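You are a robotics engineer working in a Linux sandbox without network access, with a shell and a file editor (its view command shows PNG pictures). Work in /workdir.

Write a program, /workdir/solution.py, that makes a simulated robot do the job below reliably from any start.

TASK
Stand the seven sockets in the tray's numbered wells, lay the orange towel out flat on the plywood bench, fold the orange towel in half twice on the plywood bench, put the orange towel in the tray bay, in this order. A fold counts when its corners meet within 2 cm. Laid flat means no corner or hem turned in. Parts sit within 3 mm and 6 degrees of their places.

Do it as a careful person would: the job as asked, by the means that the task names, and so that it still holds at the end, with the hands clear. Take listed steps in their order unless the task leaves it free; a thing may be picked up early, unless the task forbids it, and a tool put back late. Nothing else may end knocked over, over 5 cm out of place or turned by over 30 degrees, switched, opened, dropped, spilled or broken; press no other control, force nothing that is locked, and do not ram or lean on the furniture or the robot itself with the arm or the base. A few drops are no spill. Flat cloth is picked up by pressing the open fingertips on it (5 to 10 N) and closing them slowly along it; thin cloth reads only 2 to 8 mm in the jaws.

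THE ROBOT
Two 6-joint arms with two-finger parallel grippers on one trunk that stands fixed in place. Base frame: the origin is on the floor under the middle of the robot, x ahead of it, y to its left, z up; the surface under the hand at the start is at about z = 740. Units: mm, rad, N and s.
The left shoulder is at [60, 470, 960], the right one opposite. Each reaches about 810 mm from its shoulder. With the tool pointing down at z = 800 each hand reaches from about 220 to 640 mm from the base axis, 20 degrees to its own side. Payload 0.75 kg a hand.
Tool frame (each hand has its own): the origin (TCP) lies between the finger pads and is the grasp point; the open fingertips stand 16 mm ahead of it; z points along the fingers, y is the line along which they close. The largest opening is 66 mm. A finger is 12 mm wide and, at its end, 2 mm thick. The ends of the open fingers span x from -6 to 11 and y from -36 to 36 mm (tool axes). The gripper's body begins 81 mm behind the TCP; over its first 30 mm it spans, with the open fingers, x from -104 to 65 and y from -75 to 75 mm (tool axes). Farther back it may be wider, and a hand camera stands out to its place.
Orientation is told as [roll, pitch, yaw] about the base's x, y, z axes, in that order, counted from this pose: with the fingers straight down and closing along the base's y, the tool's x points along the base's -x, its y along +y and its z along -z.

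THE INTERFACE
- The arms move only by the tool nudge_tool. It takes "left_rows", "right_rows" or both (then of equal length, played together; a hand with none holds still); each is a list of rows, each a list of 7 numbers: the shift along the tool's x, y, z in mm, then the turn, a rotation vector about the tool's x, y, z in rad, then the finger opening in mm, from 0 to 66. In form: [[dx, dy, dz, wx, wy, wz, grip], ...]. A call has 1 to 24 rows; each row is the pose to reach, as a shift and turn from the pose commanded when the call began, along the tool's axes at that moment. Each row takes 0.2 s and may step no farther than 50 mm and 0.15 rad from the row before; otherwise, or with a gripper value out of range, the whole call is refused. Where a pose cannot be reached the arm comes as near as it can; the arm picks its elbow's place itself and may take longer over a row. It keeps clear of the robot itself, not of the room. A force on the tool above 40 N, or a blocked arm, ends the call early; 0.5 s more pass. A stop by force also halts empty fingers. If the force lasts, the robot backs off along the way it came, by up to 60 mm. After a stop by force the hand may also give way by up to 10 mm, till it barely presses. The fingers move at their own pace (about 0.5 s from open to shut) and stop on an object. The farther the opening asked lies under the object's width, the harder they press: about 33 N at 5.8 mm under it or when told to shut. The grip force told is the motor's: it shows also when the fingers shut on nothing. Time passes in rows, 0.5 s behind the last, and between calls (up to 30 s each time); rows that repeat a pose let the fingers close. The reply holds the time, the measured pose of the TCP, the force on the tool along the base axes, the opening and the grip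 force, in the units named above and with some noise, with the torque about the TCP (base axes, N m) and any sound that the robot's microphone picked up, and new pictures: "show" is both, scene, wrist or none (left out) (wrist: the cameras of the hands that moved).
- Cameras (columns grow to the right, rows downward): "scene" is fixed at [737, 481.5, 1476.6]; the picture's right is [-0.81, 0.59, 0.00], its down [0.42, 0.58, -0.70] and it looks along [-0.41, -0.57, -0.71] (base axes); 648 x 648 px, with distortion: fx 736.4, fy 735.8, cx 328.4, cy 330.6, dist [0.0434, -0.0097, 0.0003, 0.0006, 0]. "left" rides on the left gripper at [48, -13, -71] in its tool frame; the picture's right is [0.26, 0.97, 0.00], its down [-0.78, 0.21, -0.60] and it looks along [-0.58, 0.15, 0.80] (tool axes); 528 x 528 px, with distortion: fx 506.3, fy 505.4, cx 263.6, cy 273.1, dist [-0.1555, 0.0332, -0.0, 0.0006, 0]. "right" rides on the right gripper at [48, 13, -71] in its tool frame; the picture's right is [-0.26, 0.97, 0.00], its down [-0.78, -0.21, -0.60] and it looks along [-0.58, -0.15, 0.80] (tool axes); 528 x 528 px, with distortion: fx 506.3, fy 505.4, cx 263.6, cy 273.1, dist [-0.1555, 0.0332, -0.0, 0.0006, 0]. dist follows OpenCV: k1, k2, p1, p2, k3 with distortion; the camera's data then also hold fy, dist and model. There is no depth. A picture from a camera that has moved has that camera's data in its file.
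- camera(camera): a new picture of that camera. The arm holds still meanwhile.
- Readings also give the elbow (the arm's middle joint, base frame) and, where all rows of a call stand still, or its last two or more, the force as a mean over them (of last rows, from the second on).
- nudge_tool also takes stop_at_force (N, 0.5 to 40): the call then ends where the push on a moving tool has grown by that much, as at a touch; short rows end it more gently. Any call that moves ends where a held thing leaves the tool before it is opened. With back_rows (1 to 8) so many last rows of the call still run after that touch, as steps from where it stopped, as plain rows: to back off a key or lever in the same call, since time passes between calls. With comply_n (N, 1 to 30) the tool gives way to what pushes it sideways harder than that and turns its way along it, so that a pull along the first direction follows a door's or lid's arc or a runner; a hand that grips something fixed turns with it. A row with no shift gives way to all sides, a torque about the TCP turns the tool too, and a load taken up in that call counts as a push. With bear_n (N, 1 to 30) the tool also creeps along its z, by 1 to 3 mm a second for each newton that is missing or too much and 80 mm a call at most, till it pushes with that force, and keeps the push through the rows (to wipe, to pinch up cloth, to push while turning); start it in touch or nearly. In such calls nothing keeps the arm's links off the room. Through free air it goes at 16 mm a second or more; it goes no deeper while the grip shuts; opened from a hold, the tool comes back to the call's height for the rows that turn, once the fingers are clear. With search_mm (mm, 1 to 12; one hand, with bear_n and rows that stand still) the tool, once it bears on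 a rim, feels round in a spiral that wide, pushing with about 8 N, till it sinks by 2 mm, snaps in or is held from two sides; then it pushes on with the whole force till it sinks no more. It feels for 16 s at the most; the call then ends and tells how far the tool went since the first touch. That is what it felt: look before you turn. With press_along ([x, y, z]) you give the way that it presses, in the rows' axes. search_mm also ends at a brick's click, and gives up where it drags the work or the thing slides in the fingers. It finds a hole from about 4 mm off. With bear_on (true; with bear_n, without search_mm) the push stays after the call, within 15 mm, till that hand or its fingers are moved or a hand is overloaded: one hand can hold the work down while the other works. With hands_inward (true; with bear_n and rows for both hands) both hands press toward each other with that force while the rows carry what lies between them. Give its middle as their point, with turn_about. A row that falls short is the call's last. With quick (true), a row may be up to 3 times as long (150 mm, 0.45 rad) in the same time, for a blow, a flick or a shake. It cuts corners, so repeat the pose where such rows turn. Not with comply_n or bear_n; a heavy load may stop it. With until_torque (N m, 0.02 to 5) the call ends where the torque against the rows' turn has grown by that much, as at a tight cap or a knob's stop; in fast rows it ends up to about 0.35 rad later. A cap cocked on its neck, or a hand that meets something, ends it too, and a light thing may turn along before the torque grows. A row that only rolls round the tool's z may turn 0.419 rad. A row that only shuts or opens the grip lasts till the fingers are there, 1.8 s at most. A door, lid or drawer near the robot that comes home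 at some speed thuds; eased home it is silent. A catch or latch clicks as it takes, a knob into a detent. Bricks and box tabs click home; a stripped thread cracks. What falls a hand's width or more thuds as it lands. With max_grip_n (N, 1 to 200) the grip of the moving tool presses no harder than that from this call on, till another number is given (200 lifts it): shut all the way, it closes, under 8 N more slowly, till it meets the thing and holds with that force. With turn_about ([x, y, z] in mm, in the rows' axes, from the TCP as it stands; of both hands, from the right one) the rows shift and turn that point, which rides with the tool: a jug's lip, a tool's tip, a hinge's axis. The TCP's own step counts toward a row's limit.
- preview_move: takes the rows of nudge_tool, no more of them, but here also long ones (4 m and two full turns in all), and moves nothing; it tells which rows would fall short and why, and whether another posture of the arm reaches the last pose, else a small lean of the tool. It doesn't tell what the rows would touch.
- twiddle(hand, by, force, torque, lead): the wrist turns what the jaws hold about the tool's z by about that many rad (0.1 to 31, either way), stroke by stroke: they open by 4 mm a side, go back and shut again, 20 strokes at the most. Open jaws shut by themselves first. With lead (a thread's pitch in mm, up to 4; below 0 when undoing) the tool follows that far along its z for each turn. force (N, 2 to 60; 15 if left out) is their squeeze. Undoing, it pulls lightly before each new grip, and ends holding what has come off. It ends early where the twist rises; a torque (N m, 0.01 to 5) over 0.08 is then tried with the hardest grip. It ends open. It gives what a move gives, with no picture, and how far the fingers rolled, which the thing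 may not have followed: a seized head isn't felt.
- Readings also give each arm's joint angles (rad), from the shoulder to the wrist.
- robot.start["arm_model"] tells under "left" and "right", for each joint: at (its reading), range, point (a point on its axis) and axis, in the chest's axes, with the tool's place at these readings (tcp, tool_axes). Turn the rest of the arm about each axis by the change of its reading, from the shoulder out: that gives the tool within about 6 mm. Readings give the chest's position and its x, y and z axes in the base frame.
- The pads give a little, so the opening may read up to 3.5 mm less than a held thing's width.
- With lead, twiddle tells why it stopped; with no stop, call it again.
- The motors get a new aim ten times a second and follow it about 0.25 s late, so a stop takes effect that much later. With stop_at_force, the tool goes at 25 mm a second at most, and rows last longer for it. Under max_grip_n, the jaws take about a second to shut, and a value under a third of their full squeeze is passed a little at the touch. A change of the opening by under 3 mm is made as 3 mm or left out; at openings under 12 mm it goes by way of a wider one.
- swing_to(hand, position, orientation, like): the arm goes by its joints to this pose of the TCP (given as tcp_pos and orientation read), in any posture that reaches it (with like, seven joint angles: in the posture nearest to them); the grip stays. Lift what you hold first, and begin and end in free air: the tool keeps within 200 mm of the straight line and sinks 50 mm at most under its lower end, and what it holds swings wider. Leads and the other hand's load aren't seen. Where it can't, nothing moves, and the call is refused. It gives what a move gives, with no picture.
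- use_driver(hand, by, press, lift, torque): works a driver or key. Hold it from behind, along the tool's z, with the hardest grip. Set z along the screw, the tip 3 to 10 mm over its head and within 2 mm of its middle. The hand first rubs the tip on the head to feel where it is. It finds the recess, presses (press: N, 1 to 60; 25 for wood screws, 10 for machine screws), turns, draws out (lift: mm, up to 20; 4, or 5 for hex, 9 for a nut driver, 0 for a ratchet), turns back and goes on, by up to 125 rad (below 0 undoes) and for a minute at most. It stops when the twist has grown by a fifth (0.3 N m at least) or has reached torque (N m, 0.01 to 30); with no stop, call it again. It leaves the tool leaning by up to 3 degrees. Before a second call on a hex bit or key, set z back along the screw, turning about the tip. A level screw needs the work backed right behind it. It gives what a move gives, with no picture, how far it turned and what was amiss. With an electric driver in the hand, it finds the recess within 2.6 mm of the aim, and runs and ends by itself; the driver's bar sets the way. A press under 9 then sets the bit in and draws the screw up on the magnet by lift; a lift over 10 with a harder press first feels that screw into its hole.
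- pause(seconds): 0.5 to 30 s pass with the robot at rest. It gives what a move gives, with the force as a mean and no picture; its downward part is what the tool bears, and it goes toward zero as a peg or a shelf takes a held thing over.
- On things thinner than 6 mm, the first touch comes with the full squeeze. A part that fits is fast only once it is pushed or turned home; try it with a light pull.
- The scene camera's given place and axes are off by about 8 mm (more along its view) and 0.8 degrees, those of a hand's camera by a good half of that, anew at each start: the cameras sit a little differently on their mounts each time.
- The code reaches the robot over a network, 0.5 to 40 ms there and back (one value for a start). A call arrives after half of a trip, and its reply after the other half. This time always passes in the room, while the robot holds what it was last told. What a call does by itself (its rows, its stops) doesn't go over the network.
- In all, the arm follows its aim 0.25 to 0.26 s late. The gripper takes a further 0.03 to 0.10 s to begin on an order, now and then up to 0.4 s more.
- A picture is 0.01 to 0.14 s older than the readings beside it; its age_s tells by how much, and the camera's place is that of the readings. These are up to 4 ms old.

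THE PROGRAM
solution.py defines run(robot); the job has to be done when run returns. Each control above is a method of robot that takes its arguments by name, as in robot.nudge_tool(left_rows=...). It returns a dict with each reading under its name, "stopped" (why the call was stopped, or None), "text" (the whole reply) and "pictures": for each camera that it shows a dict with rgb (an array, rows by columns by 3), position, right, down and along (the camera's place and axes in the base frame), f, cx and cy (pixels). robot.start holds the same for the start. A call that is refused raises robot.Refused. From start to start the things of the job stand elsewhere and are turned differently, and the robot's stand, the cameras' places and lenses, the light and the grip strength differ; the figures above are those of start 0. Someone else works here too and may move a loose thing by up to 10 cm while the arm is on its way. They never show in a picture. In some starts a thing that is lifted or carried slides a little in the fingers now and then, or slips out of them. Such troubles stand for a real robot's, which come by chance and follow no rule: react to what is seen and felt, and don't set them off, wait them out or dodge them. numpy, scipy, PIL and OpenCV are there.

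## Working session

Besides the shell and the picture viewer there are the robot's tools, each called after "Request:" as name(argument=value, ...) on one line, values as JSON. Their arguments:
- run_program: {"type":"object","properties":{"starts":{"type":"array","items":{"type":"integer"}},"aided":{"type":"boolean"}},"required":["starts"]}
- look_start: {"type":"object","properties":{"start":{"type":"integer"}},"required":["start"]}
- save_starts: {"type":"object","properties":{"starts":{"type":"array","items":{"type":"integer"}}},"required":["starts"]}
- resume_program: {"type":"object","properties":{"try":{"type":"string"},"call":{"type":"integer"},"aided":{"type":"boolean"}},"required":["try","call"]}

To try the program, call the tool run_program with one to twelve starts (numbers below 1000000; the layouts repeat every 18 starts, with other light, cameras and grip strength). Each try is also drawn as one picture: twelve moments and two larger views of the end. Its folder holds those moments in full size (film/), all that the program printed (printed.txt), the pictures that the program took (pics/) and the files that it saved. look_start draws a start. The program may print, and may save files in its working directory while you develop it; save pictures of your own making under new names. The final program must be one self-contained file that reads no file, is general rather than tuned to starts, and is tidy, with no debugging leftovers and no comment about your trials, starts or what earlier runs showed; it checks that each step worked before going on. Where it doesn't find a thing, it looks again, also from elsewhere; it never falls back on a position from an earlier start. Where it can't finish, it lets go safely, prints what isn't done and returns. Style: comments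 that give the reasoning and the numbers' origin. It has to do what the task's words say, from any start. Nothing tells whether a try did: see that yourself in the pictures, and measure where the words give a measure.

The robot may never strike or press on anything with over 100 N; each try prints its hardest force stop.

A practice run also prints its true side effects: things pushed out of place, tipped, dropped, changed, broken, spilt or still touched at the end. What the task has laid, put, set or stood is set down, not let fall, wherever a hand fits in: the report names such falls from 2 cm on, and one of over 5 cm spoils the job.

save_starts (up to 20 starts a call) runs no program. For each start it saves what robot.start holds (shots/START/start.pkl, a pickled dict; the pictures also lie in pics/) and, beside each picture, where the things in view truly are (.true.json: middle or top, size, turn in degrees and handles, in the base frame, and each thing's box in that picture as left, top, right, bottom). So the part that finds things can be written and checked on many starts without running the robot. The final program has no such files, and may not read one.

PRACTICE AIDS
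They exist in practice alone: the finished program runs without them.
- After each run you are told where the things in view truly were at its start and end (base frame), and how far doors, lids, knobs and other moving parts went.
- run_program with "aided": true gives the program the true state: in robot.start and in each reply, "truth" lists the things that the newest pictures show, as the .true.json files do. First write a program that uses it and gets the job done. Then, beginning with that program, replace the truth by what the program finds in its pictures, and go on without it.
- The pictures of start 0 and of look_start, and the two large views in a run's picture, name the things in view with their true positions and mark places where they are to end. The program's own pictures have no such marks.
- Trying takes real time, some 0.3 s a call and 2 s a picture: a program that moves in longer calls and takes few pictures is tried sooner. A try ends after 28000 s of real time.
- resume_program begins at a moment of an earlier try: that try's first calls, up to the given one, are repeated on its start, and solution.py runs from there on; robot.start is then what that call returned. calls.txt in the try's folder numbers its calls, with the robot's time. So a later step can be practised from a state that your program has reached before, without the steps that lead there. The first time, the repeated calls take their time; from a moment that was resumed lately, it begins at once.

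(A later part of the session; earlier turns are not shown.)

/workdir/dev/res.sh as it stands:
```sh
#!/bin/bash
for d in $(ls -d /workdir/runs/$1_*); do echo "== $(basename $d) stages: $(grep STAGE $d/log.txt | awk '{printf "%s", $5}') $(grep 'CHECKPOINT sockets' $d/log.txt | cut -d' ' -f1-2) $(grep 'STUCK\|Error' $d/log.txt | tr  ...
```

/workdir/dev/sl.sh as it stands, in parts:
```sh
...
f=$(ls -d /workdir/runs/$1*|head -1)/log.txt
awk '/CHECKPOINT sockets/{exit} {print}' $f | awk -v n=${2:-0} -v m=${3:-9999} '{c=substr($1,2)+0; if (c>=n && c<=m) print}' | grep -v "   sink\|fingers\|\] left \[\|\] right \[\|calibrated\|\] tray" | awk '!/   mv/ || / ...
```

View /tmp/o.png

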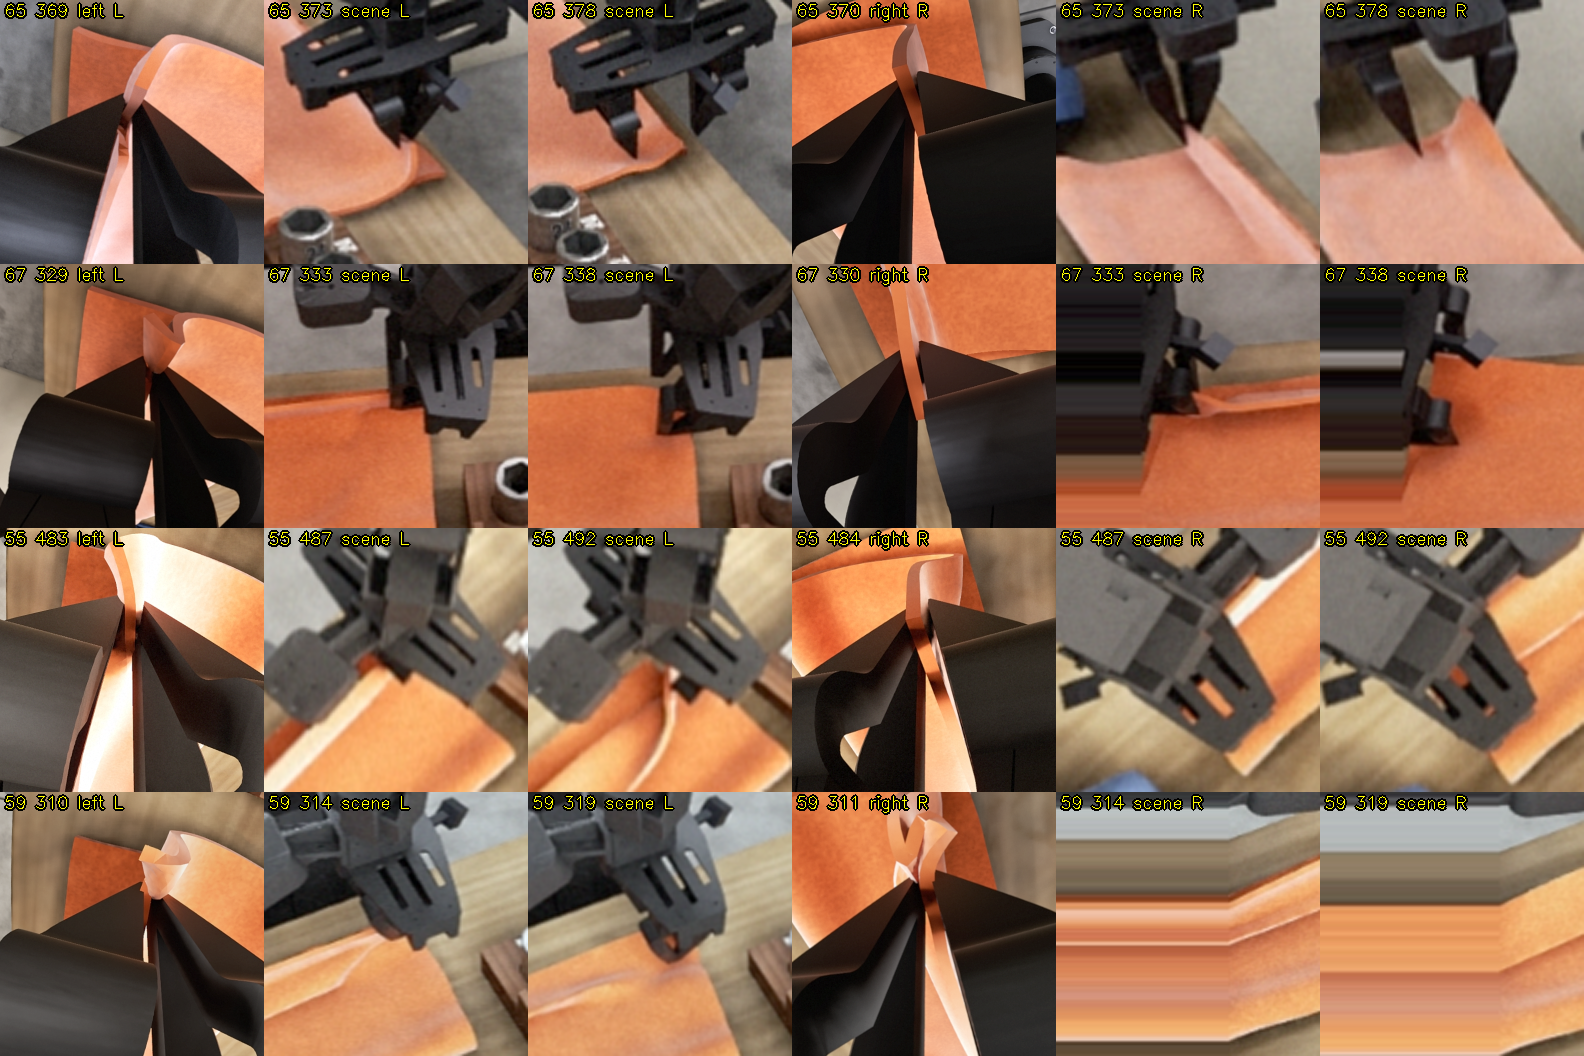

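```bash
cd /workdir/runs; for s in 65 67; do echo == $s; grep -a "TOWEL f2\|TOWEL st\|f2 goal\|pinned\|opened\|RESULT\|left the tool\|out of reach\|GAP" 043_start$s/log.txt | awk '/RESULT1/{on=1} on{print} /RESULT3/{on=0}' | sed 's/\.00//g; s/, /,/g; s/ open [0-9.]*//; s/TOWEL //; s/ [0-9]*s\]/]/; s/goal-p.*gap/gap/' | cut -c1-170 ; done; echo; grep -a "^\[4[23][0-9]" 043_start79/log.txt | grep -av "  tip" | sed 's/rot \[[^]]*\]//; s/  */ /g' | cut -c1-150 | head -14; grep -a "40 N\|force" 043_start57/log.txt | grep -a mv | cut -c1-250; grep -ah "left the tool" 043_start55/log.txt | sed 's/goal-p.*gap/gap/' | cut -c1-120
```

```text
== 65
[385] RESULT1 [[4,443,7],[30,467,4],[15,31,3],[23,20,14]] top 759 tips [[29,-417,270],[79,407,356]] [65.9,66.0]
[396] pinch right tip [ 373.  -439.5  741.3] lean 0.16 force [ 2.  -4.1 12.9] GAP 8.90
[397] f2 pinched [[13,440,28],[40,446,3],[16,32,3],[23,20,14]] top 771 tips [[28,-417,270],[68,419,1]] [65.9,8.9]
[397] f2 goal [[22,12,0],[4,444,0],[160,462,0],[163,16,0],[68,419,0],[78,48,0]]
[402] f2 over [[20,56,55],[51,79,25],[16,32,3],[23,20,12]] top 795 tips [[28,-417,270],[77,48,28]] [65.9,8.5]
[403] pinned right [77.3 43.6 20.3] 8.60
[404] opened right [80.1 51.8 13.5] [82.4 -3.9 20.7]
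[405] f2 laid [[24,3,12],[58,76,27],[19,34,3],[27,22,6]] top 793 tips [[28,-417,270],[81,24,17]] [65.9,56.2]
[409] RESULT2 [[19,6,4],[39,4,13],[16,35,3],[24,24,3]] top 781 tips [[28,-417,270],[104,157,348]] [65.9,65.9]
[420] pinch left tip [395.1 -72.2 749.9] lean 0.27 force [-1.8  3.6 10.4] GAP 9.80
[421] st pinched [[41,19,38],[48,39,46],[26,33,3],[39,28,23]] top 790 tips [[92,51,10],[28,376,268]] [9.8,65.9]
[425] st over [[210,-232,62],[224,-195,73],[162,-103,63],[212,-230,42]] top 813 tips [[269,-214,37],[28,376,269]] [7.4,65.9]
[426] pinned left [ 270.6 -212.3   27.2] 7.40
[427] opened left [ 268.2 -201.9   19.5] [ 268.  -265.7   26.6]
[428] st laid [[201,-251,12],[220,-251,24],[162,-104,62],[208,-241,11]] top 802 tips [[268,-234,23],[28,376,270]] [64.2,65.9]
[432] RESULT3 [[191,-251,12],[208,-254,20],[162,-104,62],[202,-241,11]] top 802 tips [[226,-133,330],[28,376,270]] [63.8,65.9]
== 67
[345] RESULT1 [[46,467,6],[17,449,3],[31,24,12],[32,31,3]] top 758 tips [[84,-467,274],[105,68,341]] [65.8,66.0]
[355] pinch right tip [ 334.2 -489.6  743.3] lean 0.16 force [ 0.1 -3.1 10.5] GAP 8.70
[356] f2 pinched [[58,437,9],[40,446,24],[31,24,12],[32,31,3]] top 766 tips [[82,-468,274],[70,421,3]] [65.8,8.7]
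[356] f2 goal [[28,22,0],[11,447,0],[169,467,0],[176,23,0],[70,421,0],[79,58,0]]
[361] f2 over [[58,71,33],[42,80,54],[32,23,13],[32,31,3]] top 794 tips [[82,-468,274],[80,58,29]] [65.8,7.7]
[362] pinned right [80.6 56.5 18.9] 7.80
[363] opened right [81.9 63.  13.5] [84.3  6.9 20.6]
[364] f2 laid [[63,62,26],[42,21,45],[35,24,11],[34,33,3]] top 804 tips [[82,-468,274],[83,35,17]] [65.8,56.6]
[370] RESULT2 [[46,51,44],[35,10,19],[31,26,11],[32,34,3]] top 788 tips [[82,-468,274],[16,255,346]] [65.8,66.0]
[381]    mv l tip [ 357.3 -112.4  745. ] gap 25.20  ['left hand out of reach,approached as far as the arm can: row 12 (row 12: joint 2 at its end (1 is at the shoulder); 
[382]    mv l tip [ 357.3 -113.4  745.1] gap 20.50  ['left hand out of reach,approached as far as the arm can: row 6 (row 6: joint 2 at its end (1 is at the shoulder); sh
[383]    mv l tip [ 357.6 -113.8  745.5] gap 18  ['left hand out of reach,approached as far as the arm can: row 6 (row 6: joint 2 at its end (1 is at the shoulder); short
[383] pinch left tip [ 357.6 -113.8  745.5] lean 0.27 force [-2.4  6.9 10.7] GAP 18
[384] st pinched [[46,49,43],[46,9,27],[40,23,11],[40,29,3]] top 786 tips [[101,46,5],[73,327,271]] [18.0,66.0]
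[388] st over [[190,-30,33],[214,-211,96],[208,-223,75],[210,-190,11]] top 836 tips [[271,-212,50],[73,327,271]] [4.6,66.0]
[389] pinned left [ 272.8 -210.6   37. ] 4.60
[390] opened left [ 267.9 -200.5   16.6] [ 267.7 -264.5   23. ]
[391] st laid [[190,-25,35],[221,-246,54],[205,-245,11],[211,-188,11]] top 819 tips [[268,-233,20],[73,326,271]] [64.3,66.0]
[399] RESULT3 [[192,-21,38],[209,-259,18],[200,-246,11],[210,-190,11]] top 802 tips [[89,-472,275],[236,-2,344]] [64.0,66.0]

[420 779s] SCAN area 0.83 open 0.82 top 772.00 [[537.0, -579.0, 743.0], [303.0, -594.0, 768.0], [250.0, -222.0, 745.0], [534.0, -145.0, 743.0]] [235.9
[420 779s] fits 434.00 290.00 [-57. -44.2 -1.7 0.9] 44.30 0.83
[420 779s] STAGE 0 0 0 ['pair', 'diagonal', 'pair', 'hem']
[421 784s] mv r tip [ 459.1 -190.6 811.8] goal-p [0.1 3.5 2.2] F [-1.4 -0.5 0.6] gap 20.20 
[422 786s] mv r tip [ 461.4 -188.9 787.2] goal-p [-2.1 1.8 1.8] F [ 0.9 -0.4 1. ] gap 20.20 
[423 787s] mv r tip [ 460.3 -188.1 767.9] goal-p [-3. 2.9 0.8] F [0.9 0.9 0.6] gap 20.20 
[424 788s] mv r tip [ 457.1 -188.4 753. ] goal-p [-0.8 4.3 2.8] F [-1.6 -0.6 1.4] gap 20.20 
[425 788s] mv r tip [ 457.7 -188. 745.2] goal-p [0.7 5.4 4.6] F [-1.7 0. 1. ] gap 20.20 
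[425 788s] touch miss [-1.5 -1.1 -1.8]
[426 790s] mv r tip [ 460.1 -186. 742.2] goal-p [-1.6 3.5 7.6] F [-2.5 -0.9 8.9] gap 20.20 
[427 793s] mv r tip [ 487. -126.7 743.2] goal-p [-10.1 19.5 -1. ] F [ -4. -10.5 7. ] gap 19.40 
[428 794s] mv r tip [ 469.8 -110.8 792.5] goal-p [ 16.8 -16.1 20.7] F [ 0.5 0.2 -2.1] gap 20.20 
[429 794s] TOWEL slid [[299, 440, 3], [8, 446, 3], [16, 49, 5], [303, 4, 3]] open 0.94 top 754.00 tips [[75, -523, 264], [217, -12, 53]] [65.9, 20.2]
[430 799s] mv r tip [ 408. -329.5 1083.2] goal-p [ 5.8 -15.7 9. ] F [1.9 2.4 0.8] gap 65.90 
[408 713s]    mv r tip [ 331.5 -465.2  739.5] goal-p [13.   1.  -1.2] rot [ 0.3 -0.3  0.1] F [ 1.  -0.2  5.3] gap 18.20 stopped in row 11 (right hand): the force on the tool passed its limit at 40 N (the readings are from after the stop); the command
[409 719s]    mv r tip [ 335.1 -465.2  740. ] goal-p [ 1.6  0.2 -1. ] rot [-0.1  0.4  0.1] F [-1.6 -0.5 10.4] gap 6.10  ['stops so far: 1, the hardest at 40 N']
[411 722s]    mv l tip [ 226.7  -72.6 1042.3] goal-p [ 3.8  2.5 12.6] rot [-1.1 -0.4  0.2] F [ 1.1 -3.3 -1.9] gap 3.20  ['stops so far: 1, the hardest at 40 N']
[411 722s]    mv r tip [ 230.6 -465.1 1048.5] goal-p [-0.  -3.2  6.5] rot [-0.4 -1.6 -0.7] F [-0.1  3.3 -1.9] gap 5.10  ['stops so far: 1, the hardest at 40 N']
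[413 725s]    mv l tip [226.4 -72.4 960.6] goal-p [ 4.3  1.8 -5.6] rot [0.9 0.3 0.3] F [-1.3  3.2 -1.7] gap 3.20  ['stops so far: 1, the hardest at 40 N']
[413 725s]    mv r tip [ 230.4 -465.5  954.9] goal-p [ 0.4 -2.7  0.1] rot [-0.7 -0.6 -0.6] F [0.  3.8 0.7] gap 5.10  ['stops so far: 1, the hardest at 40 N']
[415 728s]    mv l tip [425.5 -71.9 921.2] goal-p [ 6.   1.6 -3.2] rot [ 0.3 -0.5  0.3] F [-2.2  1.1 -0.6] gap 3.20  ['stops so far: 1, the hardest at 40 N']
[415 728s]    mv r tip [ 426.3 -464.6  909.7] goal-p [ 5.3 -3.5  8.3] rot [-0.5 -1.5 -0.6] F [-2.2  2.2 -0.5] gap 5.10  ['stops so far: 1, the hardest at 40 N']
[417 731s]    mv l tip [356.8 -74.9 853.4] goal-p [ 3.9  4.4 -8.3] rot [1.  0.4 0.4] F [-1.7  2.  -0.5] gap 3.20  ['stops so far: 1, the hardest at 40 N']
[417 731s]    mv r tip [ 359.4 -465.5  838.3] goal-p [ 1.2 -2.7  6.7] rot [-0.3 -1.5 -0.6] F [ 2.4  1.8 -1.5] gap 5.10  ['stops so far: 1, the hardest at 40 N']
[420 734s]    mv l tip [347.1 -70.9 812.9] goal-p [ 2.5  3.  -6. ] rot [0.8 0.5 0.1] F [-2.7  2.3  0.2] gap 3.20  ['stops so far: 1, the hardest at 40 N']
[420 734s]    mv r tip [ 348.7 -459.   820.3] goal-p [-1.   0.2  1.4] rot [-0.1 -0.1  0.1] F [-0.2  1.1  1. ] gap 5.10  ['stops so far: 1, the hardest at 40 N']
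[423 735s]    mv l tip [327.1 -67.1 775. ] goal-p [4.8 0.2 9. ] rot [-0.6 -0.3  0.2] F [ 3.9 -8.2 -0.6] gap 3.20  ['stops so far: 1, the hardest at 40 N']
[423 735s]    mv r tip [ 330.  -456.6  791.7] goal-p [-1.2 -1.5 -0.3] rot [-0.2 -0.5 -0. ] F [0.4 2.1 1.5] gap 5.10  ['stops so far: 1, the hardest at 40 N']
[426 737s]    mv l tip [325.4 -68.7 770.3] goal-p [ 2.9 -0.8  8.7] rot [-0.7 -0.5  0. ] F [ 2.8 -4.9 -2.1] gap 3.20  ['stops so far: 1, the hardest at 40 N']
[426 737s]    mv r tip [ 359.6 -456.3  765.9] goal-p [ 6.9 -3.9  3.8] rot [-0.2 -1.6 -0.3] F [-2.4  0.2  1.4] gap 5.10  ['stops so far: 1, the hardest at 40 N']
[427 738s]    mv l tip [325.8 -72.6 769. ] goal-p [ 0.9  1.1 -2.2] rot [ 0.2 -0.1 -0.1] F [ 1.9 -4.7  0.3] gap 3.20  ['stops so far: 1, the hardest at 40 N']
[427 738s]    mv r tip [ 369.4 -458.8  757.3] goal-p [ 5.5 -3.2  4.5] rot [-0.2 -1.3 -0.5] F [-1.4  1.   1.3] gap 5.10  ['stops so far: 1, the hardest at 40 N']
[429 740s]    mv l tip [327.5 -74.9 759.5] goal-p [-0.7  3.2  7.3] rot [ 0.8  0.4 -0.1] F [ 1.  -1.   0.8] gap 3.20  ['stops so far: 1, the hardest at 40 N']
[430 742s]    mv l tip [313.3 -72.  748.9] goal-p [-8.1 -2.8 12.8] rot [-0.2 -0.  -0.1] F [ 4.7 -4.8  5.3] gap 48.00  ['stops so far: 1, the hardest at 40 N']
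[431 744s]    mv r tip [ 372.1 -460.4  748. ] goal-p [ 3.  -1.6 13.8] rot [-0.2 -0.8 -0.2] F [-1.6  0.7  3.4] gap 5.10  ['stops so far: 1, the hardest at 40 N']
[432 746s]    mv r tip [ 357.4 -461.1  745.9] goal-p [-6.4  0.6  4.4] rot [0.1 0.5 0. ] F [4.1 0.1 5.8] gap 48.30  ['stops so far: 1, the hardest at 40 N']
[434 748s]    mv l tip [303.3 -67.7 797.8] goal-p [ 9.7 -3.8 21.1] rot [-1.8 -1.1  0.2] F [-0.3 -0.2 -1.8] gap 47.70  ['stops so far: 1, the hardest at 40 N']
[434 748s]    mv r tip [ 345.7 -462.   808.6] goal-p [11.2  0.9  7.3] rot [ 0.2 -1.8  0.4] F [-0.9  0.2 -2.5] gap 48.30  ['stops so far: 1, the hardest at 40 N']
[435 751s]    mv l tip [ 329.3  398.  1011.7] goal-p [4.3 0.8 2.8] rot [ 0.6 -0.4  0.4] F [2.5 0.  1.1] gap 65.60  ['stops so far: 1, the hardest at 40 N']
[436 754s]    mv r tip [ 377.1 -269.5 1083.5] goal-p [4.1 0.3 9.7] rot [ 0.8 -1.7  0. ] F [-0.1  0.3 -0.9] gap 65.90  ['stops so far: 1, the hardest at 40 N']
[438 756s]    mv r tip [ 374.7  -71.5 1090.5] goal-p [3.6 3.1 6.7] rot [ 1.  -0.8  0. ] F [-3.6 -2.  -2.4] gap 65.90  ['stops so far: 1, the hardest at 40 N']
[441 762s]    mv r tip [ 307.2 -361.1  859.1] goal-p [ 3.8 -2.  -0.4] rot [-0.1 -0.4  0.2] F [-0.4  0.   1.7] gap 44.20  ['stops so far: 1, the hardest at 40 N']
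[442 763s]    mv r tip [ 301.4 -386.1  819.6] goal-p [ 4.  -1.6 -0.6] rot [ 0.2 -0.3  0.5] F [0.1 0.8 1.4] gap 44.20  ['stops so far: 1, the hardest at 40 N']
[443 764s]    mv r tip [ 306.4 -388.9  797.8] goal-p [ 3.1 -0.4 -1.3] rot [ 0.1 -0.2  0.2] F [0.8 1.4 1.2] gap 44.20  ['stops so far: 1, the hardest at 40 N']
[444 765s]    mv r tip [ 305.5 -389.   784.9] goal-p [ 3.2  0.9 -1.2] rot [-0.   0.  -0.1] F [0.4 0.  1.9] gap 44.20  ['stops so far: 1, the hardest at 40 N']
[445 766s]    mv r tip [ 304.3 -388.2  776.2] goal-p [ 4.3  1.4 -0.4] rot [ 0.  -0.3 -0.1] F [-0.5 -0.6  1.7] gap 44.20  ['stops so far: 1, the hardest at 40 N']
[446 768s]    mv r tip [ 304.9 -387.6  764.4] goal-p [ 3.7  0.8 11.4] rot [-0.  -0.2 -0. ] F [1.3 0.3 2.3] gap 44.20  ['stops so far: 1, the hardest at 40 N']
[447 777s]    mv r tip [ 305.2 -386.3  741.1] goal-p [-0.3 -1.3 23.3] rot [-0.1  0.1  0.1] F [1.  0.4 8.9] gap 0.30  ['stops so far: 1, the hardest at 40 N']
[448 780s]    mv r tip [ 304.7 -386.3  741.2] goal-p [ 0.5  0.  -0.1] rot [ 0.  -0.3 -0.1] F [0.  0.8 4.6] gap 29.10  ['stops so far: 1, the hardest at 40 N']
[449 781s]    mv r tip [ 297.  -388.7  803.4] goal-p [7.8 2.3 7.7] rot [ 0.4 -1.5  0.2] F [-0.6  0.1 -1.9] gap 29.40  ['stops so far: 1, the hardest at 40 N']
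[450 784s]    mv r tip [ 417.5 -252.8 1086.8] goal-p [1.  0.1 6.5] rot [ 0.4 -0.8  0.3] F [-2.2 -3.4 -2.8] gap 65.60  ['stops so far: 1, the hardest at 40 N']
[452 786s]    mv r tip [ 340.4 -406.3 1092.7] goal-p [-0.  -4.9  4.6] rot [ 0.2 -0.7  0.1] F [1.6 1.5 0.9] gap 65.60  ['stops so far: 1, the hardest at 40 N']
[454 792s]    mv r tip [ 333.1 -398.9 1011.7] goal-p [0.7 0.2 2.8] rot [ 0.2 -0.8 -0.4] F [2.4 1.  0.4] gap 65.60  ['stops so far: 1, the hardest at 40 N']
[455 796s]    mv l tip [386.9 -55.3 790.5] goal-p [ 7.2  0.8 -1.5] rot [-0.1 -0.3  0.2] F [-2.1  0.9  1.4] gap 65.60  ['stops so far: 1, the hardest at 40 N']
[456 798s]    mv l tip [389.9 -53.8 764.4] goal-p [11.3  0.3  1.1] rot [-0.5 -0.7  0.3] F [-2.6  4.1  0.9] gap 65.60  ['stops so far: 1, the hardest at 40 N']
[457 799s]    mv l tip [395.  -54.  754.3] goal-p [10.3 -0.1  1.8] rot [-0.5 -0.9  0.5] F [-4.   3.7  0.7] gap 65.60  ['stops so far: 1, the hardest at 40 N']
[458 800s]    mv l tip [398.1 -55.7 751.9] goal-p [ 6.5  1.  -3. ] rot [ 0.1 -0.1  0.2] F [ 0.6 -1.5  2.2] gap 65.60  ['stops so far: 1, the hardest at 40 N']
[459 809s]    mv l tip [395.  -60.3 744.5] goal-p [9.7 5.4 4.4] rot [ 0.7 -0.1  0.3] F [-3.8  2.6  6. ] gap 7.70  ['stops so far: 1, the hardest at 40 N']
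[460 814s]    mv r tip [ 396.8 -465.4  789.3] goal-p [ 1.2 -0.1 -0.3] rot [-0.2 -0.2 -0.3] F [0.6 0.  0. ] gap 65.60  ['stops so far: 1, the hardest at 40 N']
[461 815s]    mv r tip [ 398.  -466.5  766.8] goal-p [ 1.2  0.8 -0.1] rot [-0.1 -0.5 -0. ] F [1.1 0.3 1.6] gap 65.60  ['stops so far: 1, the hardest at 40 N']
[462 816s]    mv r tip [ 398.4 -465.6  754.7] goal-p [1.1 0.9 0.2] rot [-0.2 -0.1  0.3] F [0.  0.1 1.4] gap 65.60  ['stops so far: 1, the hardest at 40 N']
[463 817s]    mv r tip [ 396.6 -465.5  746.3] goal-p [2.5 0.8 0.9] rot [-0.3 -0.3  0.3] F [ 1.2 -0.1  1.4] gap 65.60  ['stops so far: 1, the hardest at 40 N']
[464 832s]    mv r tip [ 399.3 -460.2  741.7] goal-p [-0.1 -4.5  5.5] rot [-0.1  0.1 -0.4] F [1.4 2.6 5.8] gap 6.10  ['stops so far: 1, the hardest at 40 N']
[465 833s]    mv l tip [388.7 -58.4 803.5] goal-p [ 5.7 -2.  26.3] rot [-2.2 -1.3  0.5] F [-0.6 -3.5 -2.1] gap 7.00  ['stops so far: 1, the hardest at 40 N']
[465 833s]    mv r tip [ 390.  -460.7  818.8] goal-p [ 8.7  0.5 11.2] rot [ 0.1 -2.  -0.3] F [-0.2  2.7 -2.9] gap 3.20  ['stops so far: 1, the hardest at 40 N']
[466 838s]    mv l tip [ 452.1  -72.1 1056.7] goal-p [ 3.   6.3 32.7] rot [-3.  -1.6  1.3] F [ 0.6 -3.2 -1.9] gap 6.70  ['stops so far: 1, the hardest at 40 N']
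[466 838s]    mv r tip [ 454.9 -454.8 1084.3] goal-p [0.8 1.  5.7] rot [-0.2 -1.  -0.9] F [-3.6  1.1 -2.2] gap 2.60  ['stops so far: 1, the hardest at 40 N']
[467 843s]    mv l tip [331.3 -72.6 766.6] goal-p [6.4 6.1 0.9] rot [0.6 0.2 1.3] F [ 0.6 -5.3  0.7] gap 6.40  ['stops so far: 1, the hardest at 40 N']
[467 843s]    mv r tip [ 338.2 -472.7  766.3] goal-p [-0.4 -3.5  1.2] rot [-0.5 -0.8 -0.7] F [ 1.6  4.7 -0.3] gap 2.90  ['stops so far: 1, the hardest at 40 N']
[468 844s]    mv l tip [317.7 -70.8 752.2] goal-p [-0.1  4.2 -2.2] rot [0.7 0.2 0.7] F [-0.5 -0.7  5.3] gap 4.20  ['stops so far: 1, the hardest at 40 N']
[468 844s]    mv r tip [ 322.7 -474.1  754. ] goal-p [-4.6 -2.1 -4. ] rot [-0.4  0.4 -0.9] F [2.8 4.  7.1] gap 2.90  ['stops so far: 1, the hardest at 40 N']
[469 852s]    mv l tip [314.6 -72.5 753.1] goal-p [ 3.1  5.9 -3.1] rot [0.8 0.3 0.8] F [-2.   4.7 -0.1] gap 29.40  ['stops so far: 1, the hardest at 40 N']
[469 852s]    mv r tip [ 322.4 -472.8  754.1] goal-p [-4.4 -3.5 -4.1] rot [-0.4  0.3 -1.2] F [ 0.3 -0.7 -0.4] gap 29.40  ['stops so far: 1, the hardest at 40 N']
[470 854s]    mv l tip [317.6 -58.8 794.3] goal-p [-0.3 -6.9 25.7] rot [-2.3 -1.1  0. ] F [ 1.7 -4.2 -0.9] gap 29.40  ['stops so far: 1, the hardest at 40 N']
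[470 854s]    mv r tip [ 309.7 -480.   812.8] goal-p [7.8 3.7 7.2] rot [-0.  -1.7  0.1] F [-0.5  0.3 -1.4] gap 29.40  ['stops so far: 1, the hardest at 40 N']
[471 857s]    mv l tip [ 336.6  399.9 1010.4] goal-p [-2.9 -0.9  4.1] rot [-0.2 -0.1 -0.1] F [ 2.1 -1.   0.3] gap 65.60  ['stops so far: 1, the hardest at 40 N']
[472 862s]    mv r tip [ 419.4 -257.8 1087.1] goal-p [-0.9  5.1  6.3] rot [ 0.2 -1.   0.4] F [-2.9 -3.3 -1.3] gap 65.60  ['stops so far: 1, the hardest at 40 N']
[474 864s]    mv r tip [ 363.4 -423.1 1090.6] goal-p [0.3 1.6 6.7] rot [ 0.5 -1.   0.5] F [1.7 2.1 2. ] gap 65.60  ['stops so far: 1, the hardest at 40 N']
< truncated lines 117-153 >
...v l tip [ 332.5  399.8 1012.2] goal-p [ 1.1 -0.9  2.3] rot [ 0.5 -0.2 -0.1] F [ 2.6 -0.6  0.3] gap 65.90  ['stops so far: 1, the hardest at 40 N']
[509 959s]    mv r tip [ 425.9 -257.6 1088.8] goal-p [ 5.4 -1.7  4.4] rot [ 0.6  0.  -0.3] F [-3.3 -0.3 -0.9] gap 65.90  ['stops so far: 1, the hardest at 40 N']
[511 962s]    mv r tip [ 296.6 -530.6 1093.4] goal-p [ 2.  -4.3  4.1] rot [-0.2  0.2 -0.4] F [-1.2  0.8 -2.8] gap 65.90  ['stops so far: 1, the hardest at 40 N']
[513 968s]    mv r tip [ 533.6 -185.9  812.5] goal-p [ 2.8 -1.7  1.5] rot [0.3 0.  0. ] F [-1.4 -1.1  0.4] gap 65.90  ['stops so far: 1, the hardest at 40 N']
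[514 969s]    mv r tip [ 536.4 -184.3  788.9] goal-p [ 0.1 -3.3  0.1] rot [ 0.1  0.5 -0.2] F [0.2 0.3 0.8] gap 65.90  ['stops so far: 1, the hardest at 40 N']
[515 970s]    mv r tip [ 533.1 -187.4  763.1] goal-p [ 3.3 -3.6  4. ] rot [ 0.7 -0.  -0.5] F [-4.1 -2.3  0.1] gap 65.90  ['stops so far: 1, the hardest at 40 N']
[516 971s]    mv r tip [ 539.2 -186.6  758. ] goal-p [ 0.6 -4.5  1. ] rot [ 0.3  0.6 -0.5] F [-0.3 -0.2  0.8] gap 65.90  ['stops so far: 1, the hardest at 40 N']
[517 972s]    mv r tip [ 536.8 -188.   747.6] goal-p [ 0.2 -4.   0.4] rot [ 0.2  0.5 -0.6] F [0.5 0.6 1.4] gap 65.90  ['stops so far: 1, the hardest at 40 N']
[518 981s]    mv r tip [ 535.6 -183.   740.3] goal-p [ 1.5 -9.   7.7] rot [-0.   0.8 -0.8] F [1.2 1.6 6.8] gap 5.80  ['stops so far: 1, the hardest at 40 N']
[519 985s]    mv r tip [ 235.6 -279.2  768.8] goal-p [-4.8  3.5 -3.8] rot [0.1 0.  0.2] F [0.1 0.5 0.7] gap 5.80  ['stops so far: 1, the hardest at 40 N']
[520 986s]    mv r tip [ 234.3 -278.7  768. ] goal-p [-3.4  2.9 -3. ] rot [0.3 0.1 0.5] F [ 1.9 -0.1  0.7] gap 30.40  ['stops so far: 1, the hardest at 40 N']
[521 988s]    mv r tip [ 229.6 -283.2  829. ] goal-p [1.  7.2 6.1] rot [ 1.3 -0.8  0.3] F [ 0.6 -0.7 -1.3] gap 30.40  ['stops so far: 1, the hardest at 40 N']
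[522 990s]    mv r tip [ 412.8 -271.2 1089.4] goal-p [-1.8  5.3  3.5] rot [ 0.5 -0.7  0.5] F [-2.8 -1.4 -2.3] gap 65.90  ['stops so far: 1, the hardest at 40 N']
[524 992s]    mv r tip [ 367.7 -381.  1091.4] goal-p [-4.3  3.4  5.5] rot [ 0.  -0.8  0.7] F [2.3 1.1 0.6] gap 65.90  ['stops so far: 1, the hardest at 40 N']
[526 994s]    mv r tip [ 351.6  -94.9 1092.6] goal-p [-1.1  6.9  4.7] rot [ 1.  -0.8  0.1] F [-3.2 -1.7 -1.4] gap 65.90  ['stops so far: 1, the hardest at 40 N']
[528 998s]    mv r tip [ 335.2 -400.9 1013.1] goal-p [-1.4  2.1  1.4] rot [ 0.2 -1.2  0.6] F [2.3 0.7 0.4] gap 65.90  ['stops so far: 1, the hardest at 40 N']
[529 1002s]    mv l tip [364.7 -99.2 790.6] goal-p [-2.1 -1.6 -1.6] rot [-0.   0.  -0.3] F [ 0.7 -1.   1.6] gap 65.90  ['stops so far: 1, the hardest at 40 N']
[530 1003s]    mv l tip [364.8 -98.9 764.7] goal-p [-4.4 -3.4  0.6] rot [-0.3 -0.2 -0.8] F [-0.9  1.1  0.8] gap 65.90  ['stops so far: 1, the hardest at 40 N']
[531 1004s]    mv l tip [ 363.3 -102.2  756.3] goal-p [-5.1 -2.  -0.7] rot [-0.1  0.  -0.7] F [0.1 0.2 1.5] gap 65.90  ['stops so far: 1, the hardest at 40 N']
[532 1005s]    mv l tip [361.5 -99.7 744.3] goal-p [-4.1 -3.   2. ] rot [-0.3  0.  -0.6] F [-2.4  4.1  1.3] gap 65.90  ['stops so far: 1, the hardest at 40 N']
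[533 1010s]    mv l tip [367.5 -99.9 742. ] goal-p [-10.   -2.9   4.3] rot [ 0.2  0.3 -0.8] F [ 2.  -0.3  6.8] gap 3.80  ['stops so far: 1, the hardest at 40 N']
[534 1012s]    mv r tip [ 535.5 -375.9  788.2] goal-p [0.3 3.2 0.8] rot [ 0.1 -0.2  0.1] F [0.7 0.9 1.8] gap 65.90  ['stops so far: 1, the hardest at 40 N']
[535 1014s]    mv r tip [ 536.4 -375.4  766.9] goal-p [-0.4  5.9  0.9] rot [ 0.2 -0.6  0.4] F [ 0.6 -0.6  0.6] gap 65.90  ['stops so far: 1, the hardest at 40 N']
[536 1015s]    mv r tip [ 536.1 -372.6  755.3] goal-p [-0.6  5.9  0.7] rot [ 0.2 -0.6  0.5] F [1.  0.2 2.1] gap 65.90  ['stops so far: 1, the hardest at 40 N']
[537 1016s]    mv r tip [ 536.2 -372.5  748.1] goal-p [-0.9  5.7 -0.4] rot [ 0.1 -0.4  0.7] F [0.7 0.6 0.7] gap 65.90  ['stops so far: 1, the hardest at 40 N']
[538 1021s]    mv r tip [ 535.2 -374.3  737.5] goal-p [ 0.1  7.5 10.2] rot [ 0.2 -0.4  0.7] F [-0.8 -0.1  4.9] gap 15.40 stopped in row 14 (right hand): the held thing left the tool; the commanded pose is now the measured one ['stops so far: 1, the h
[539 1027s]    mv r tip [ 537.  -374.8  737.3] goal-p [-1.7  0.5  0.1] rot [ 0.1  0.4 -0.2] F [ 0.5 -0.1  3.2] gap 3.50 stopped in row 15 (right hand): the held thing left the tool; the commanded pose is now the measured one ['stops so far: 1, the ha
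[540 1036s]    mv r tip [ 536.9 -374.9  737.3] goal-p [ 0.  0. -0.] rot [-0.  -0.1 -0.2] F [-4.2 -1.1  6.2] gap 3.50  ['stops so far: 1, the hardest at 40 N']
[541 1038s]    mv l tip [364.1 -98.  817.8] goal-p [ 2.8 -1.3 12.1] rot [-0.8 -0.6  0.2] F [ 3.5 -5.6 -1.9] gap 3.80  ['stops so far: 1, the hardest at 40 N']
[541 1038s]    mv r tip [ 531.  -376.2  812.1] goal-p [ 5.5  1.2 17.9] rot [ 0.5 -1.4 -0.1] F [-0.4  0.2 -1.1] gap 3.50  ['stops so far: 1, the hardest at 40 N']
[542 1043s]    mv l tip [ 453.9  -69.7 1075.5] goal-p [ 1.4  3.6 14.2] rot [-1.4 -0.6  1. ] F [ 0.9 -0.9 -0.7] gap 3.80  ['stops so far: 1, the hardest at 40 N']
[542 1043s]    mv r tip [ 454.9 -376.3 1075.7] goal-p [ 0.6  0.5 14.3] rot [ 0.4 -1.2 -0.5] F [ 1.7 -0.6 -1.4] gap 2.20  ['stops so far: 1, the hardest at 40 N']
[543 1048s]    mv l tip [333.5 -92.3 801.8] goal-p [ 24.2  24.9 -16.7] rot [3.8 0.8 3.4] F [  1.1 -16.4  -0.6] gap 3.80  ['stops so far: 1, the hardest at 40 N']
[543 1048s]    mv r tip [ 357.9 -447.4  781.7] goal-p [  0.  -28.5   3.3] rot [-1.4 -0.2 -4.9] F [ 0.6 17.8 -1.6] gap 2.60  ['stops so far: 1, the hardest at 40 N']
[544 1049s]    mv l tip [296.2 -94.  768.2] goal-p [ 21.6  26.4 -18.1] rot [4.3 0.9 3.2] F [  1.5 -17.5  -0.3] gap 3.80  ['stops so far: 1, the hardest at 40 N']
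[544 1049s]    mv r tip [ 322.7 -452.4  749.9] goal-p [ -4.5 -23.6   0.1] rot [-1.   0.9 -5.3] F [-0.9 19.7  1.3] gap 2.60  ['stops so far: 1, the hardest at 40 N']
[545 1051s]    mv l tip [318.1 -67.3 754.4] goal-p [-0.4  0.9 -4.4] rot [ 0.2  0.2 -0.1] F [-0.9  0.4  1.2] gap 29.80  ['stops so far: 1, the hardest at 40 N']
[545 1051s]    mv r tip [ 323.2 -476.2  749.3] goal-p [-4.9 -0.   0.7] rot [-0.5  1.1  0.2] F [0.1 0.5 0.7] gap 30.40  ['stops so far: 1, the hardest at 40 N']
[546 1052s]    mv l tip [316.  -63.5 804.6] goal-p [ 1.4 -2.4 15.4] rot [-1.5 -0.6  0. ] F [ 1.6 -1.1 -1.9] gap 29.80  ['stops so far: 1, the hardest at 40 N']
[546 1052s]    mv r tip [ 314.2 -476.6  812.4] goal-p [3.7 0.3 7.6] rot [ 0.  -0.4  0.3] F [-1.1 -0.1 -2.3] gap 30.40  ['stops so far: 1, the hardest at 40 N']
[547 1056s]    mv l tip [ 334.3  397.6 1013.1] goal-p [-0.6  1.1  1.4] rot [1.  0.2 0.2] F [ 1.3 -0.1  0.8] gap 65.60  ['stops so far: 1, the hardest at 40 N']
[548 1059s]    mv r tip [ 426.  -261.4 1089.2] goal-p [5.5 2.1 4.1] rot [0.4 0.4 0.3] F [-2.7 -0.7 -1.8] gap 65.90  ['stops so far: 1, the hardest at 40 N']
[550 1061s]    mv r tip [ 290.9 -166.5 1088.6] goal-p [-0.5 -1.   8.7] rot [0.7 0.6 0.2] F [1.6 1.4 2. ] gap 65.90  ['stops so far: 1, the hardest at 40 N']
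[552 1063s]    mv r tip [ 502.1  -83.1 1088.8] goal-p [2.8 1.6 7.1] rot [ 0.6  0.3 -0.2] F [-2.7 -3.6 -2.5] gap 65.90  ['stops so far: 1, the hardest at 40 N']
[554 1067s]    mv r tip [ 534.5 -413.2  792.2] goal-p [-2.   0.3 -3.2] rot [-0.3  1.   0.5] F [0.5 0.9 2.2] gap 65.90  ['stops so far: 1, the hardest at 40 N']
[555 1069s]    mv r tip [ 531.  -413.4  765.1] goal-p [-1.   0.7 -1.3] rot [-0.   0.5  0.4] F [ 0.  -0.4  1.6] gap 65.90  ['stops so far: 1, the hardest at 40 N']
[556 1070s]    mv r tip [ 533.5 -412.6  755.3] goal-p [-2.3  0.3 -1.5] rot [0.1 0.6 0.3] F [ 0.6 -0.3  0.9] gap 65.90  ['stops so far: 1, the hardest at 40 N']
[557 1070s]    mv r tip [ 533.6 -412.7  748. ] goal-p [-3.7 -0.  -2.5] rot [0.2 0.9 0.1] F [0.7 0.6 0.3] gap 65.90  ['stops so far: 1, the hardest at 40 N']
[558 1076s]    mv r tip [ 530.6 -413.9  737.3] goal-p [-0.8  1.4  8.1] rot [-0.2  0.3 -0. ] F [-5.1 -1.1  8.5] gap 2.20  ['stops so far: 1, the hardest at 40 N']
[559 1082s]    mv r tip [ 592.1 -420.  1126.3] goal-p [-2.4 -3.5 13.6] rot [-0.  -1.4  0.6] F [ 7.  -0.1  2.9] gap 1.90  ['stops so far: 1, the hardest at 40 N']
[560 1087s]    mv r tip [ 426.4 -170.9  924.5] goal-p [-0.7 -1.8  6.4] rot [0.7 0.3 0.7] F [1.5 0.5 0.1] gap 1.60  ['stops so far: 1, the hardest at 40 N']
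[561 1090s]    mv r tip [311.3 -43.4 743.4] goal-p [-0.6  5.7  6.6] rot [1.2 0.2 0.7] F [-1.6 -3.   1.7] gap 1.60  ['stops so far: 1, the hardest at 40 N']
[562 1091s]    mv r tip [312.4 -41.4 743.2] goal-p [-1.7  3.8  6.8] rot [0.9 0.3 0.3] F [-0.9 -2.1  0.9] gap 30.40  ['stops so far: 1, the hardest at 40 N']
[563 1092s]    mv r tip [311.1 -43.9 798.1] goal-p [-0.6  6.  21.9] rot [ 2.1 -0.2  0.4] F [-0.1 -0.3 -1.8] gap 30.40  ['stops so far: 1, the hardest at 40 N']
[564 1095s]    mv r tip [ 417.6 -248.4 1080.2] goal-p [ 0.9 -4.5 13.3] rot [ 1.4 -0.8 -0. ] F [ 0.8 -0.4 -2.2] gap 65.90  ['stops so far: 1, the hardest at 40 N']
[566 1097s]    mv r tip [ 534.7 -388.8 1093.5] goal-p [4.3 0.1 3.9] rot [ 0.4 -0.2  0.6] F [-3.5 -1.4 -1.8] gap 65.90  ['stops so far: 1, the hardest at 40 N']
[568 1102s]    mv r tip [ 333.8 -396.2 1010.6] goal-p [ 0.3 -2.7  3.9] rot [ 0.6  0.1 -0.6] F [2.9 1.  0.4] gap 65.90  ['stops so far: 1, the hardest at 40 N']
[569 1107s]    mv l tip [327.8 -61.8 796. ] goal-p [-2.4  1.5 -6.9] rot [ 0.6  0.5 -0. ] F [-0.7 -0.4  1.1] gap 65.60  ['stops so far: 1, the hardest at 40 N']
[570 1108s]    mv l tip [326.2 -59.  766.8] goal-p [-3.3  0.4 -6.7] rot [ 0.5  0.6 -0.1] F [-0.6  1.8  0.7] gap 65.60  ['stops so far: 1, the hardest at 40 N']
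[571 1109s]    mv l tip [325.5 -58.4 754.2] goal-p [-3.6 -1.2 -5.9] rot [0.2 0.5 0. ] F [-0.8  1.5  1. ] gap 65.60  ['stops so far: 1, the hardest at 40 N']
[572 1110s]    mv l tip [324.9 -58.5 746.1] goal-p [-3.3 -2.7 -5. ] rot [-0.2  0.4  0.2] F [-1.9  4.7  1.9] gap 65.60  ['stops so far: 1, the hardest at 40 N']
[573 1114s]    mv l tip [330.4 -63.5 742.4] goal-p [-8.7  1.9 -1.3] rot [ 1.1  0.7 -0.2] F [ 1.9 -1.   8.3] gap 9.00  ['stops so far: 1, the hardest at 40 N']
[574 1118s]    mv r tip [ 544.3 -431.9  790.6] goal-p [-1.2 -3.7 -1.6] rot [-0.   0.8  0.3] F [ 0.7 -0.4  1.2] gap 65.90  ['stops so far: 1, the hardest at 40 N']
[575 1120s]    mv r tip [ 541.7 -436.5  765.6] goal-p [-0.1 -2.9 -0.2] rot [ 0.1  0.6 -0.2] F [-1.1  0.2  0.7] gap 65.90  ['stops so far: 1, the hardest at 40 N']
[576 1120s]    mv r tip [ 540.7 -436.2  754.1] goal-p [ 2.  -2.3  0.8] rot [ 0.1  0.  -0.5] F [-2.6  0.3  0.8] gap 65.90  ['stops so far: 1, the hardest at 40 N']
[577 1121s]    mv r tip [ 542.7 -436.6  747.9] goal-p [ 2.2 -1.3 -0.1] rot [0.2 0.1 0.2] F [-2.   0.2  1.1] gap 65.90  ['stops so far: 1, the hardest at 40 N']
[578 1128s]    mv r tip [ 545.5 -436.7  737.2] goal-p [-0.4 -1.2 10.6] rot [ 0.1  0.6 -0. ] F [-2.3 -0.5  7. ] gap 4.80  ['stops so far: 1, the hardest at 40 N']
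[579 1130s]    mv l tip [321.6 -58.5 807.6] goal-p [ 7.1 -3.4 22.4] rot [-2.2 -1.2  0.5] F [ 0.3  1.  -1.3] gap 7.00  ['stops so far: 1, the hardest at 40 N']
[579 1130s]    mv r tip [ 539.1 -437.1  811.6] goal-p [ 5.8  0.3 18.4] rot [ 0.2 -2.3  0.2] F [ 0.2  1.  -2.3] gap 4.80  ['stops so far: 1, the hardest at 40 N']
[580 1132s]    mv l tip [ 451.4  -70.3 1065. ] goal-p [ 3.8  4.5 24.5] rot [-2.  -1.6  0.7] F [ 4.5 -6.7  1.8] gap 7.00  ['stops so far: 1, the hardest at 40 N']
[580 1132s]    mv r tip [ 458.  -483.9 1077.6] goal-p [-2.5 -3.9 12.4] rot [-0.1 -1.7 -1.1] F [-0.9 -0.2 -1.6] gap 4.50  ['stops so far: 1, the hardest at 40 N']
[581 1138s]    mv l tip [316.7 -43.6 750.6] goal-p [10.6 -2.2 16.9] rot [-1.8 -1.2  1. ] F [ 3.  -8.  -1.9] gap 7.00  ['stops so far: 1, the hardest at 40 N']
[581 1138s]    mv r tip [ 329.9 -522.2  766.4] goal-p [-2.  -4.   1.1] rot [-0.3 -0.4 -0.4] F [ 1.3  1.1 -1.6] gap 4.20  ['stops so far: 1, the hardest at 40 N']
[582 1139s]    mv l tip [306.9 -43.5 743.8] goal-p [ 0.6 -2.7  6.2] rot [-0.6 -0.5  0.2] F [ 4.  -6.9  4.1] gap 7.00  ['stops so far: 1, the hardest at 40 N']
[582 1139s]    mv r tip [ 312.2 -522.7  751.3] goal-p [-4.1 -3.6 -1.3] rot [-0.2  0.2 -0.5] F [1.  1.9 1.6] gap 4.20  ['stops so far: 1, the hardest at 40 N']
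[583 1146s]    mv l tip [306.8 -43.9 743.9] goal-p [ 0.7 -2.3  6.1] rot [-0.5 -0.4  0.4] F [0.3 1.1 1.2] gap 30.10  ['stops so far: 1, the hardest at 40 N']
[583 1146s]    mv r tip [ 308.2 -524.8  750. ] goal-p [-0.3 -1.4  0. ] rot [-0.2 -0.3 -0.1] F [-0.6 -0.4 -0.1] gap 30.10  ['stops so far: 1, the hardest at 40 N']
[584 1148s]    mv l tip [300.4 -38.6 797.8] goal-p [ 6.9 -7.1 22.2] rot [-2.3 -1.2  0.4] F [-0.6 -0.4 -2.1] gap 30.10  ['stops so far: 1, the hardest at 40 N']
[584 1148s]    mv r tip [ 303.5 -524.1  814.7] goal-p [ 4.2 -2.2  5.3] rot [-0.3 -1.   0.3] F [-1.  -0.6 -1.2] gap 30.10  ['stops so far: 1, the hardest at 40 N']
[585 1151s]    mv l tip [ 332.8  396.8 1015.9] goal-p [ 0.7  2.2 -1.5] rot [-0.2 -0.6  0.4] F [ 2.6 -0.2  0.5] gap 65.90  ['stops so far: 1, the hardest at 40 N']
[586 1155s]    mv r tip [ 416.  -251.3 1088.9] goal-p [ 2.7 -1.4  4.5] rot [ 0.4 -0.3  0.2] F [-2.  -2.7 -2.2] gap 65.90  ['stops so far: 1, the hardest at 40 N']
[588 1157s]    mv r tip [ 336.  -448.3 1095.9] goal-p [-1.1 -3.1  1.4] rot [ 0.1 -0.3  0.2] F [2.7 2.2 1.6] gap 65.90  ['stops so far: 1, the hardest at 40 N']
[590 1162s]    mv r tip [ 334.7 -397.4 1014.4] goal-p [-0.7 -1.4  0.1] rot [ 0.4 -0.5 -0.4] F [2.5 0.5 1.3] gap 65.90  ['stops so far: 1, the hardest at 40 N']
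[591 1165s]    mv l tip [395.3  73.9 972.9] goal-p [ 4.  -0.7  4.6] rot [-0.6 -0.6  0. ] F [-4.4  3.3 -0.9] gap 65.90  ['stops so far: 1, the hardest at 40 N']
[593 1167s]    mv l tip [409.1 172.4 965.9] goal-p [ 1.6  1.  11.9] rot [-0.7 -1.7 -0.1] F [ 4.2 -2.5  0.6] gap 65.90  ['stops so far: 1, the hardest at 40 N']
[595 1170s]    mv l tip [ 332.2  396.7 1011.7] goal-p [1.1 2.2 2.7] rot [ 0.1 -1.4  0.2] F [ 1.3 -0.2  0.1] gap 65.90  ['stops so far: 1, the hardest at 40 N']
[299 503s]    mv l tip [314.5  39.5 873. ] gap 0.00 stopped in row 6 (left hand): the held thing left the tool; the comm
[299 503s]    mv r tip [ 302.6 -370.2  889.1] gap 4.10 stopped in row 6 (left hand): the held thing left the tool; the c
[366 690s]    mv r tip [ 461.  -201.4  741.2] gap 51.10 stopped in row 8 (right hand): the held thing left the tool; the
[367 694s]    mv r tip [ 461.7 -201.2  741.1] gap 22.90 stopped in row 11 (right hand): the held thing left the tool; th
[387 747s]    mv r tip [558.8 -75.8 742.8] gap 16.60 stopped in row 14 (right hand): the held thing left the tool; the c
[413 815s]    mv r tip [ 599.6 -335.8  742.2] gap 17.00 stopped in row 14 (right hand): the held thing left the tool; th
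[414 818s]    mv r tip [ 601.  -335.8  742.5] gap 9.20 stopped in row 9 (right hand): the held thing left the tool; the 
[517 1042s]    mv r tip [ 387.7 -210.4  824.4] gap 0.00 stopped in row 4 (right hand): the held thing left the tool; the
```

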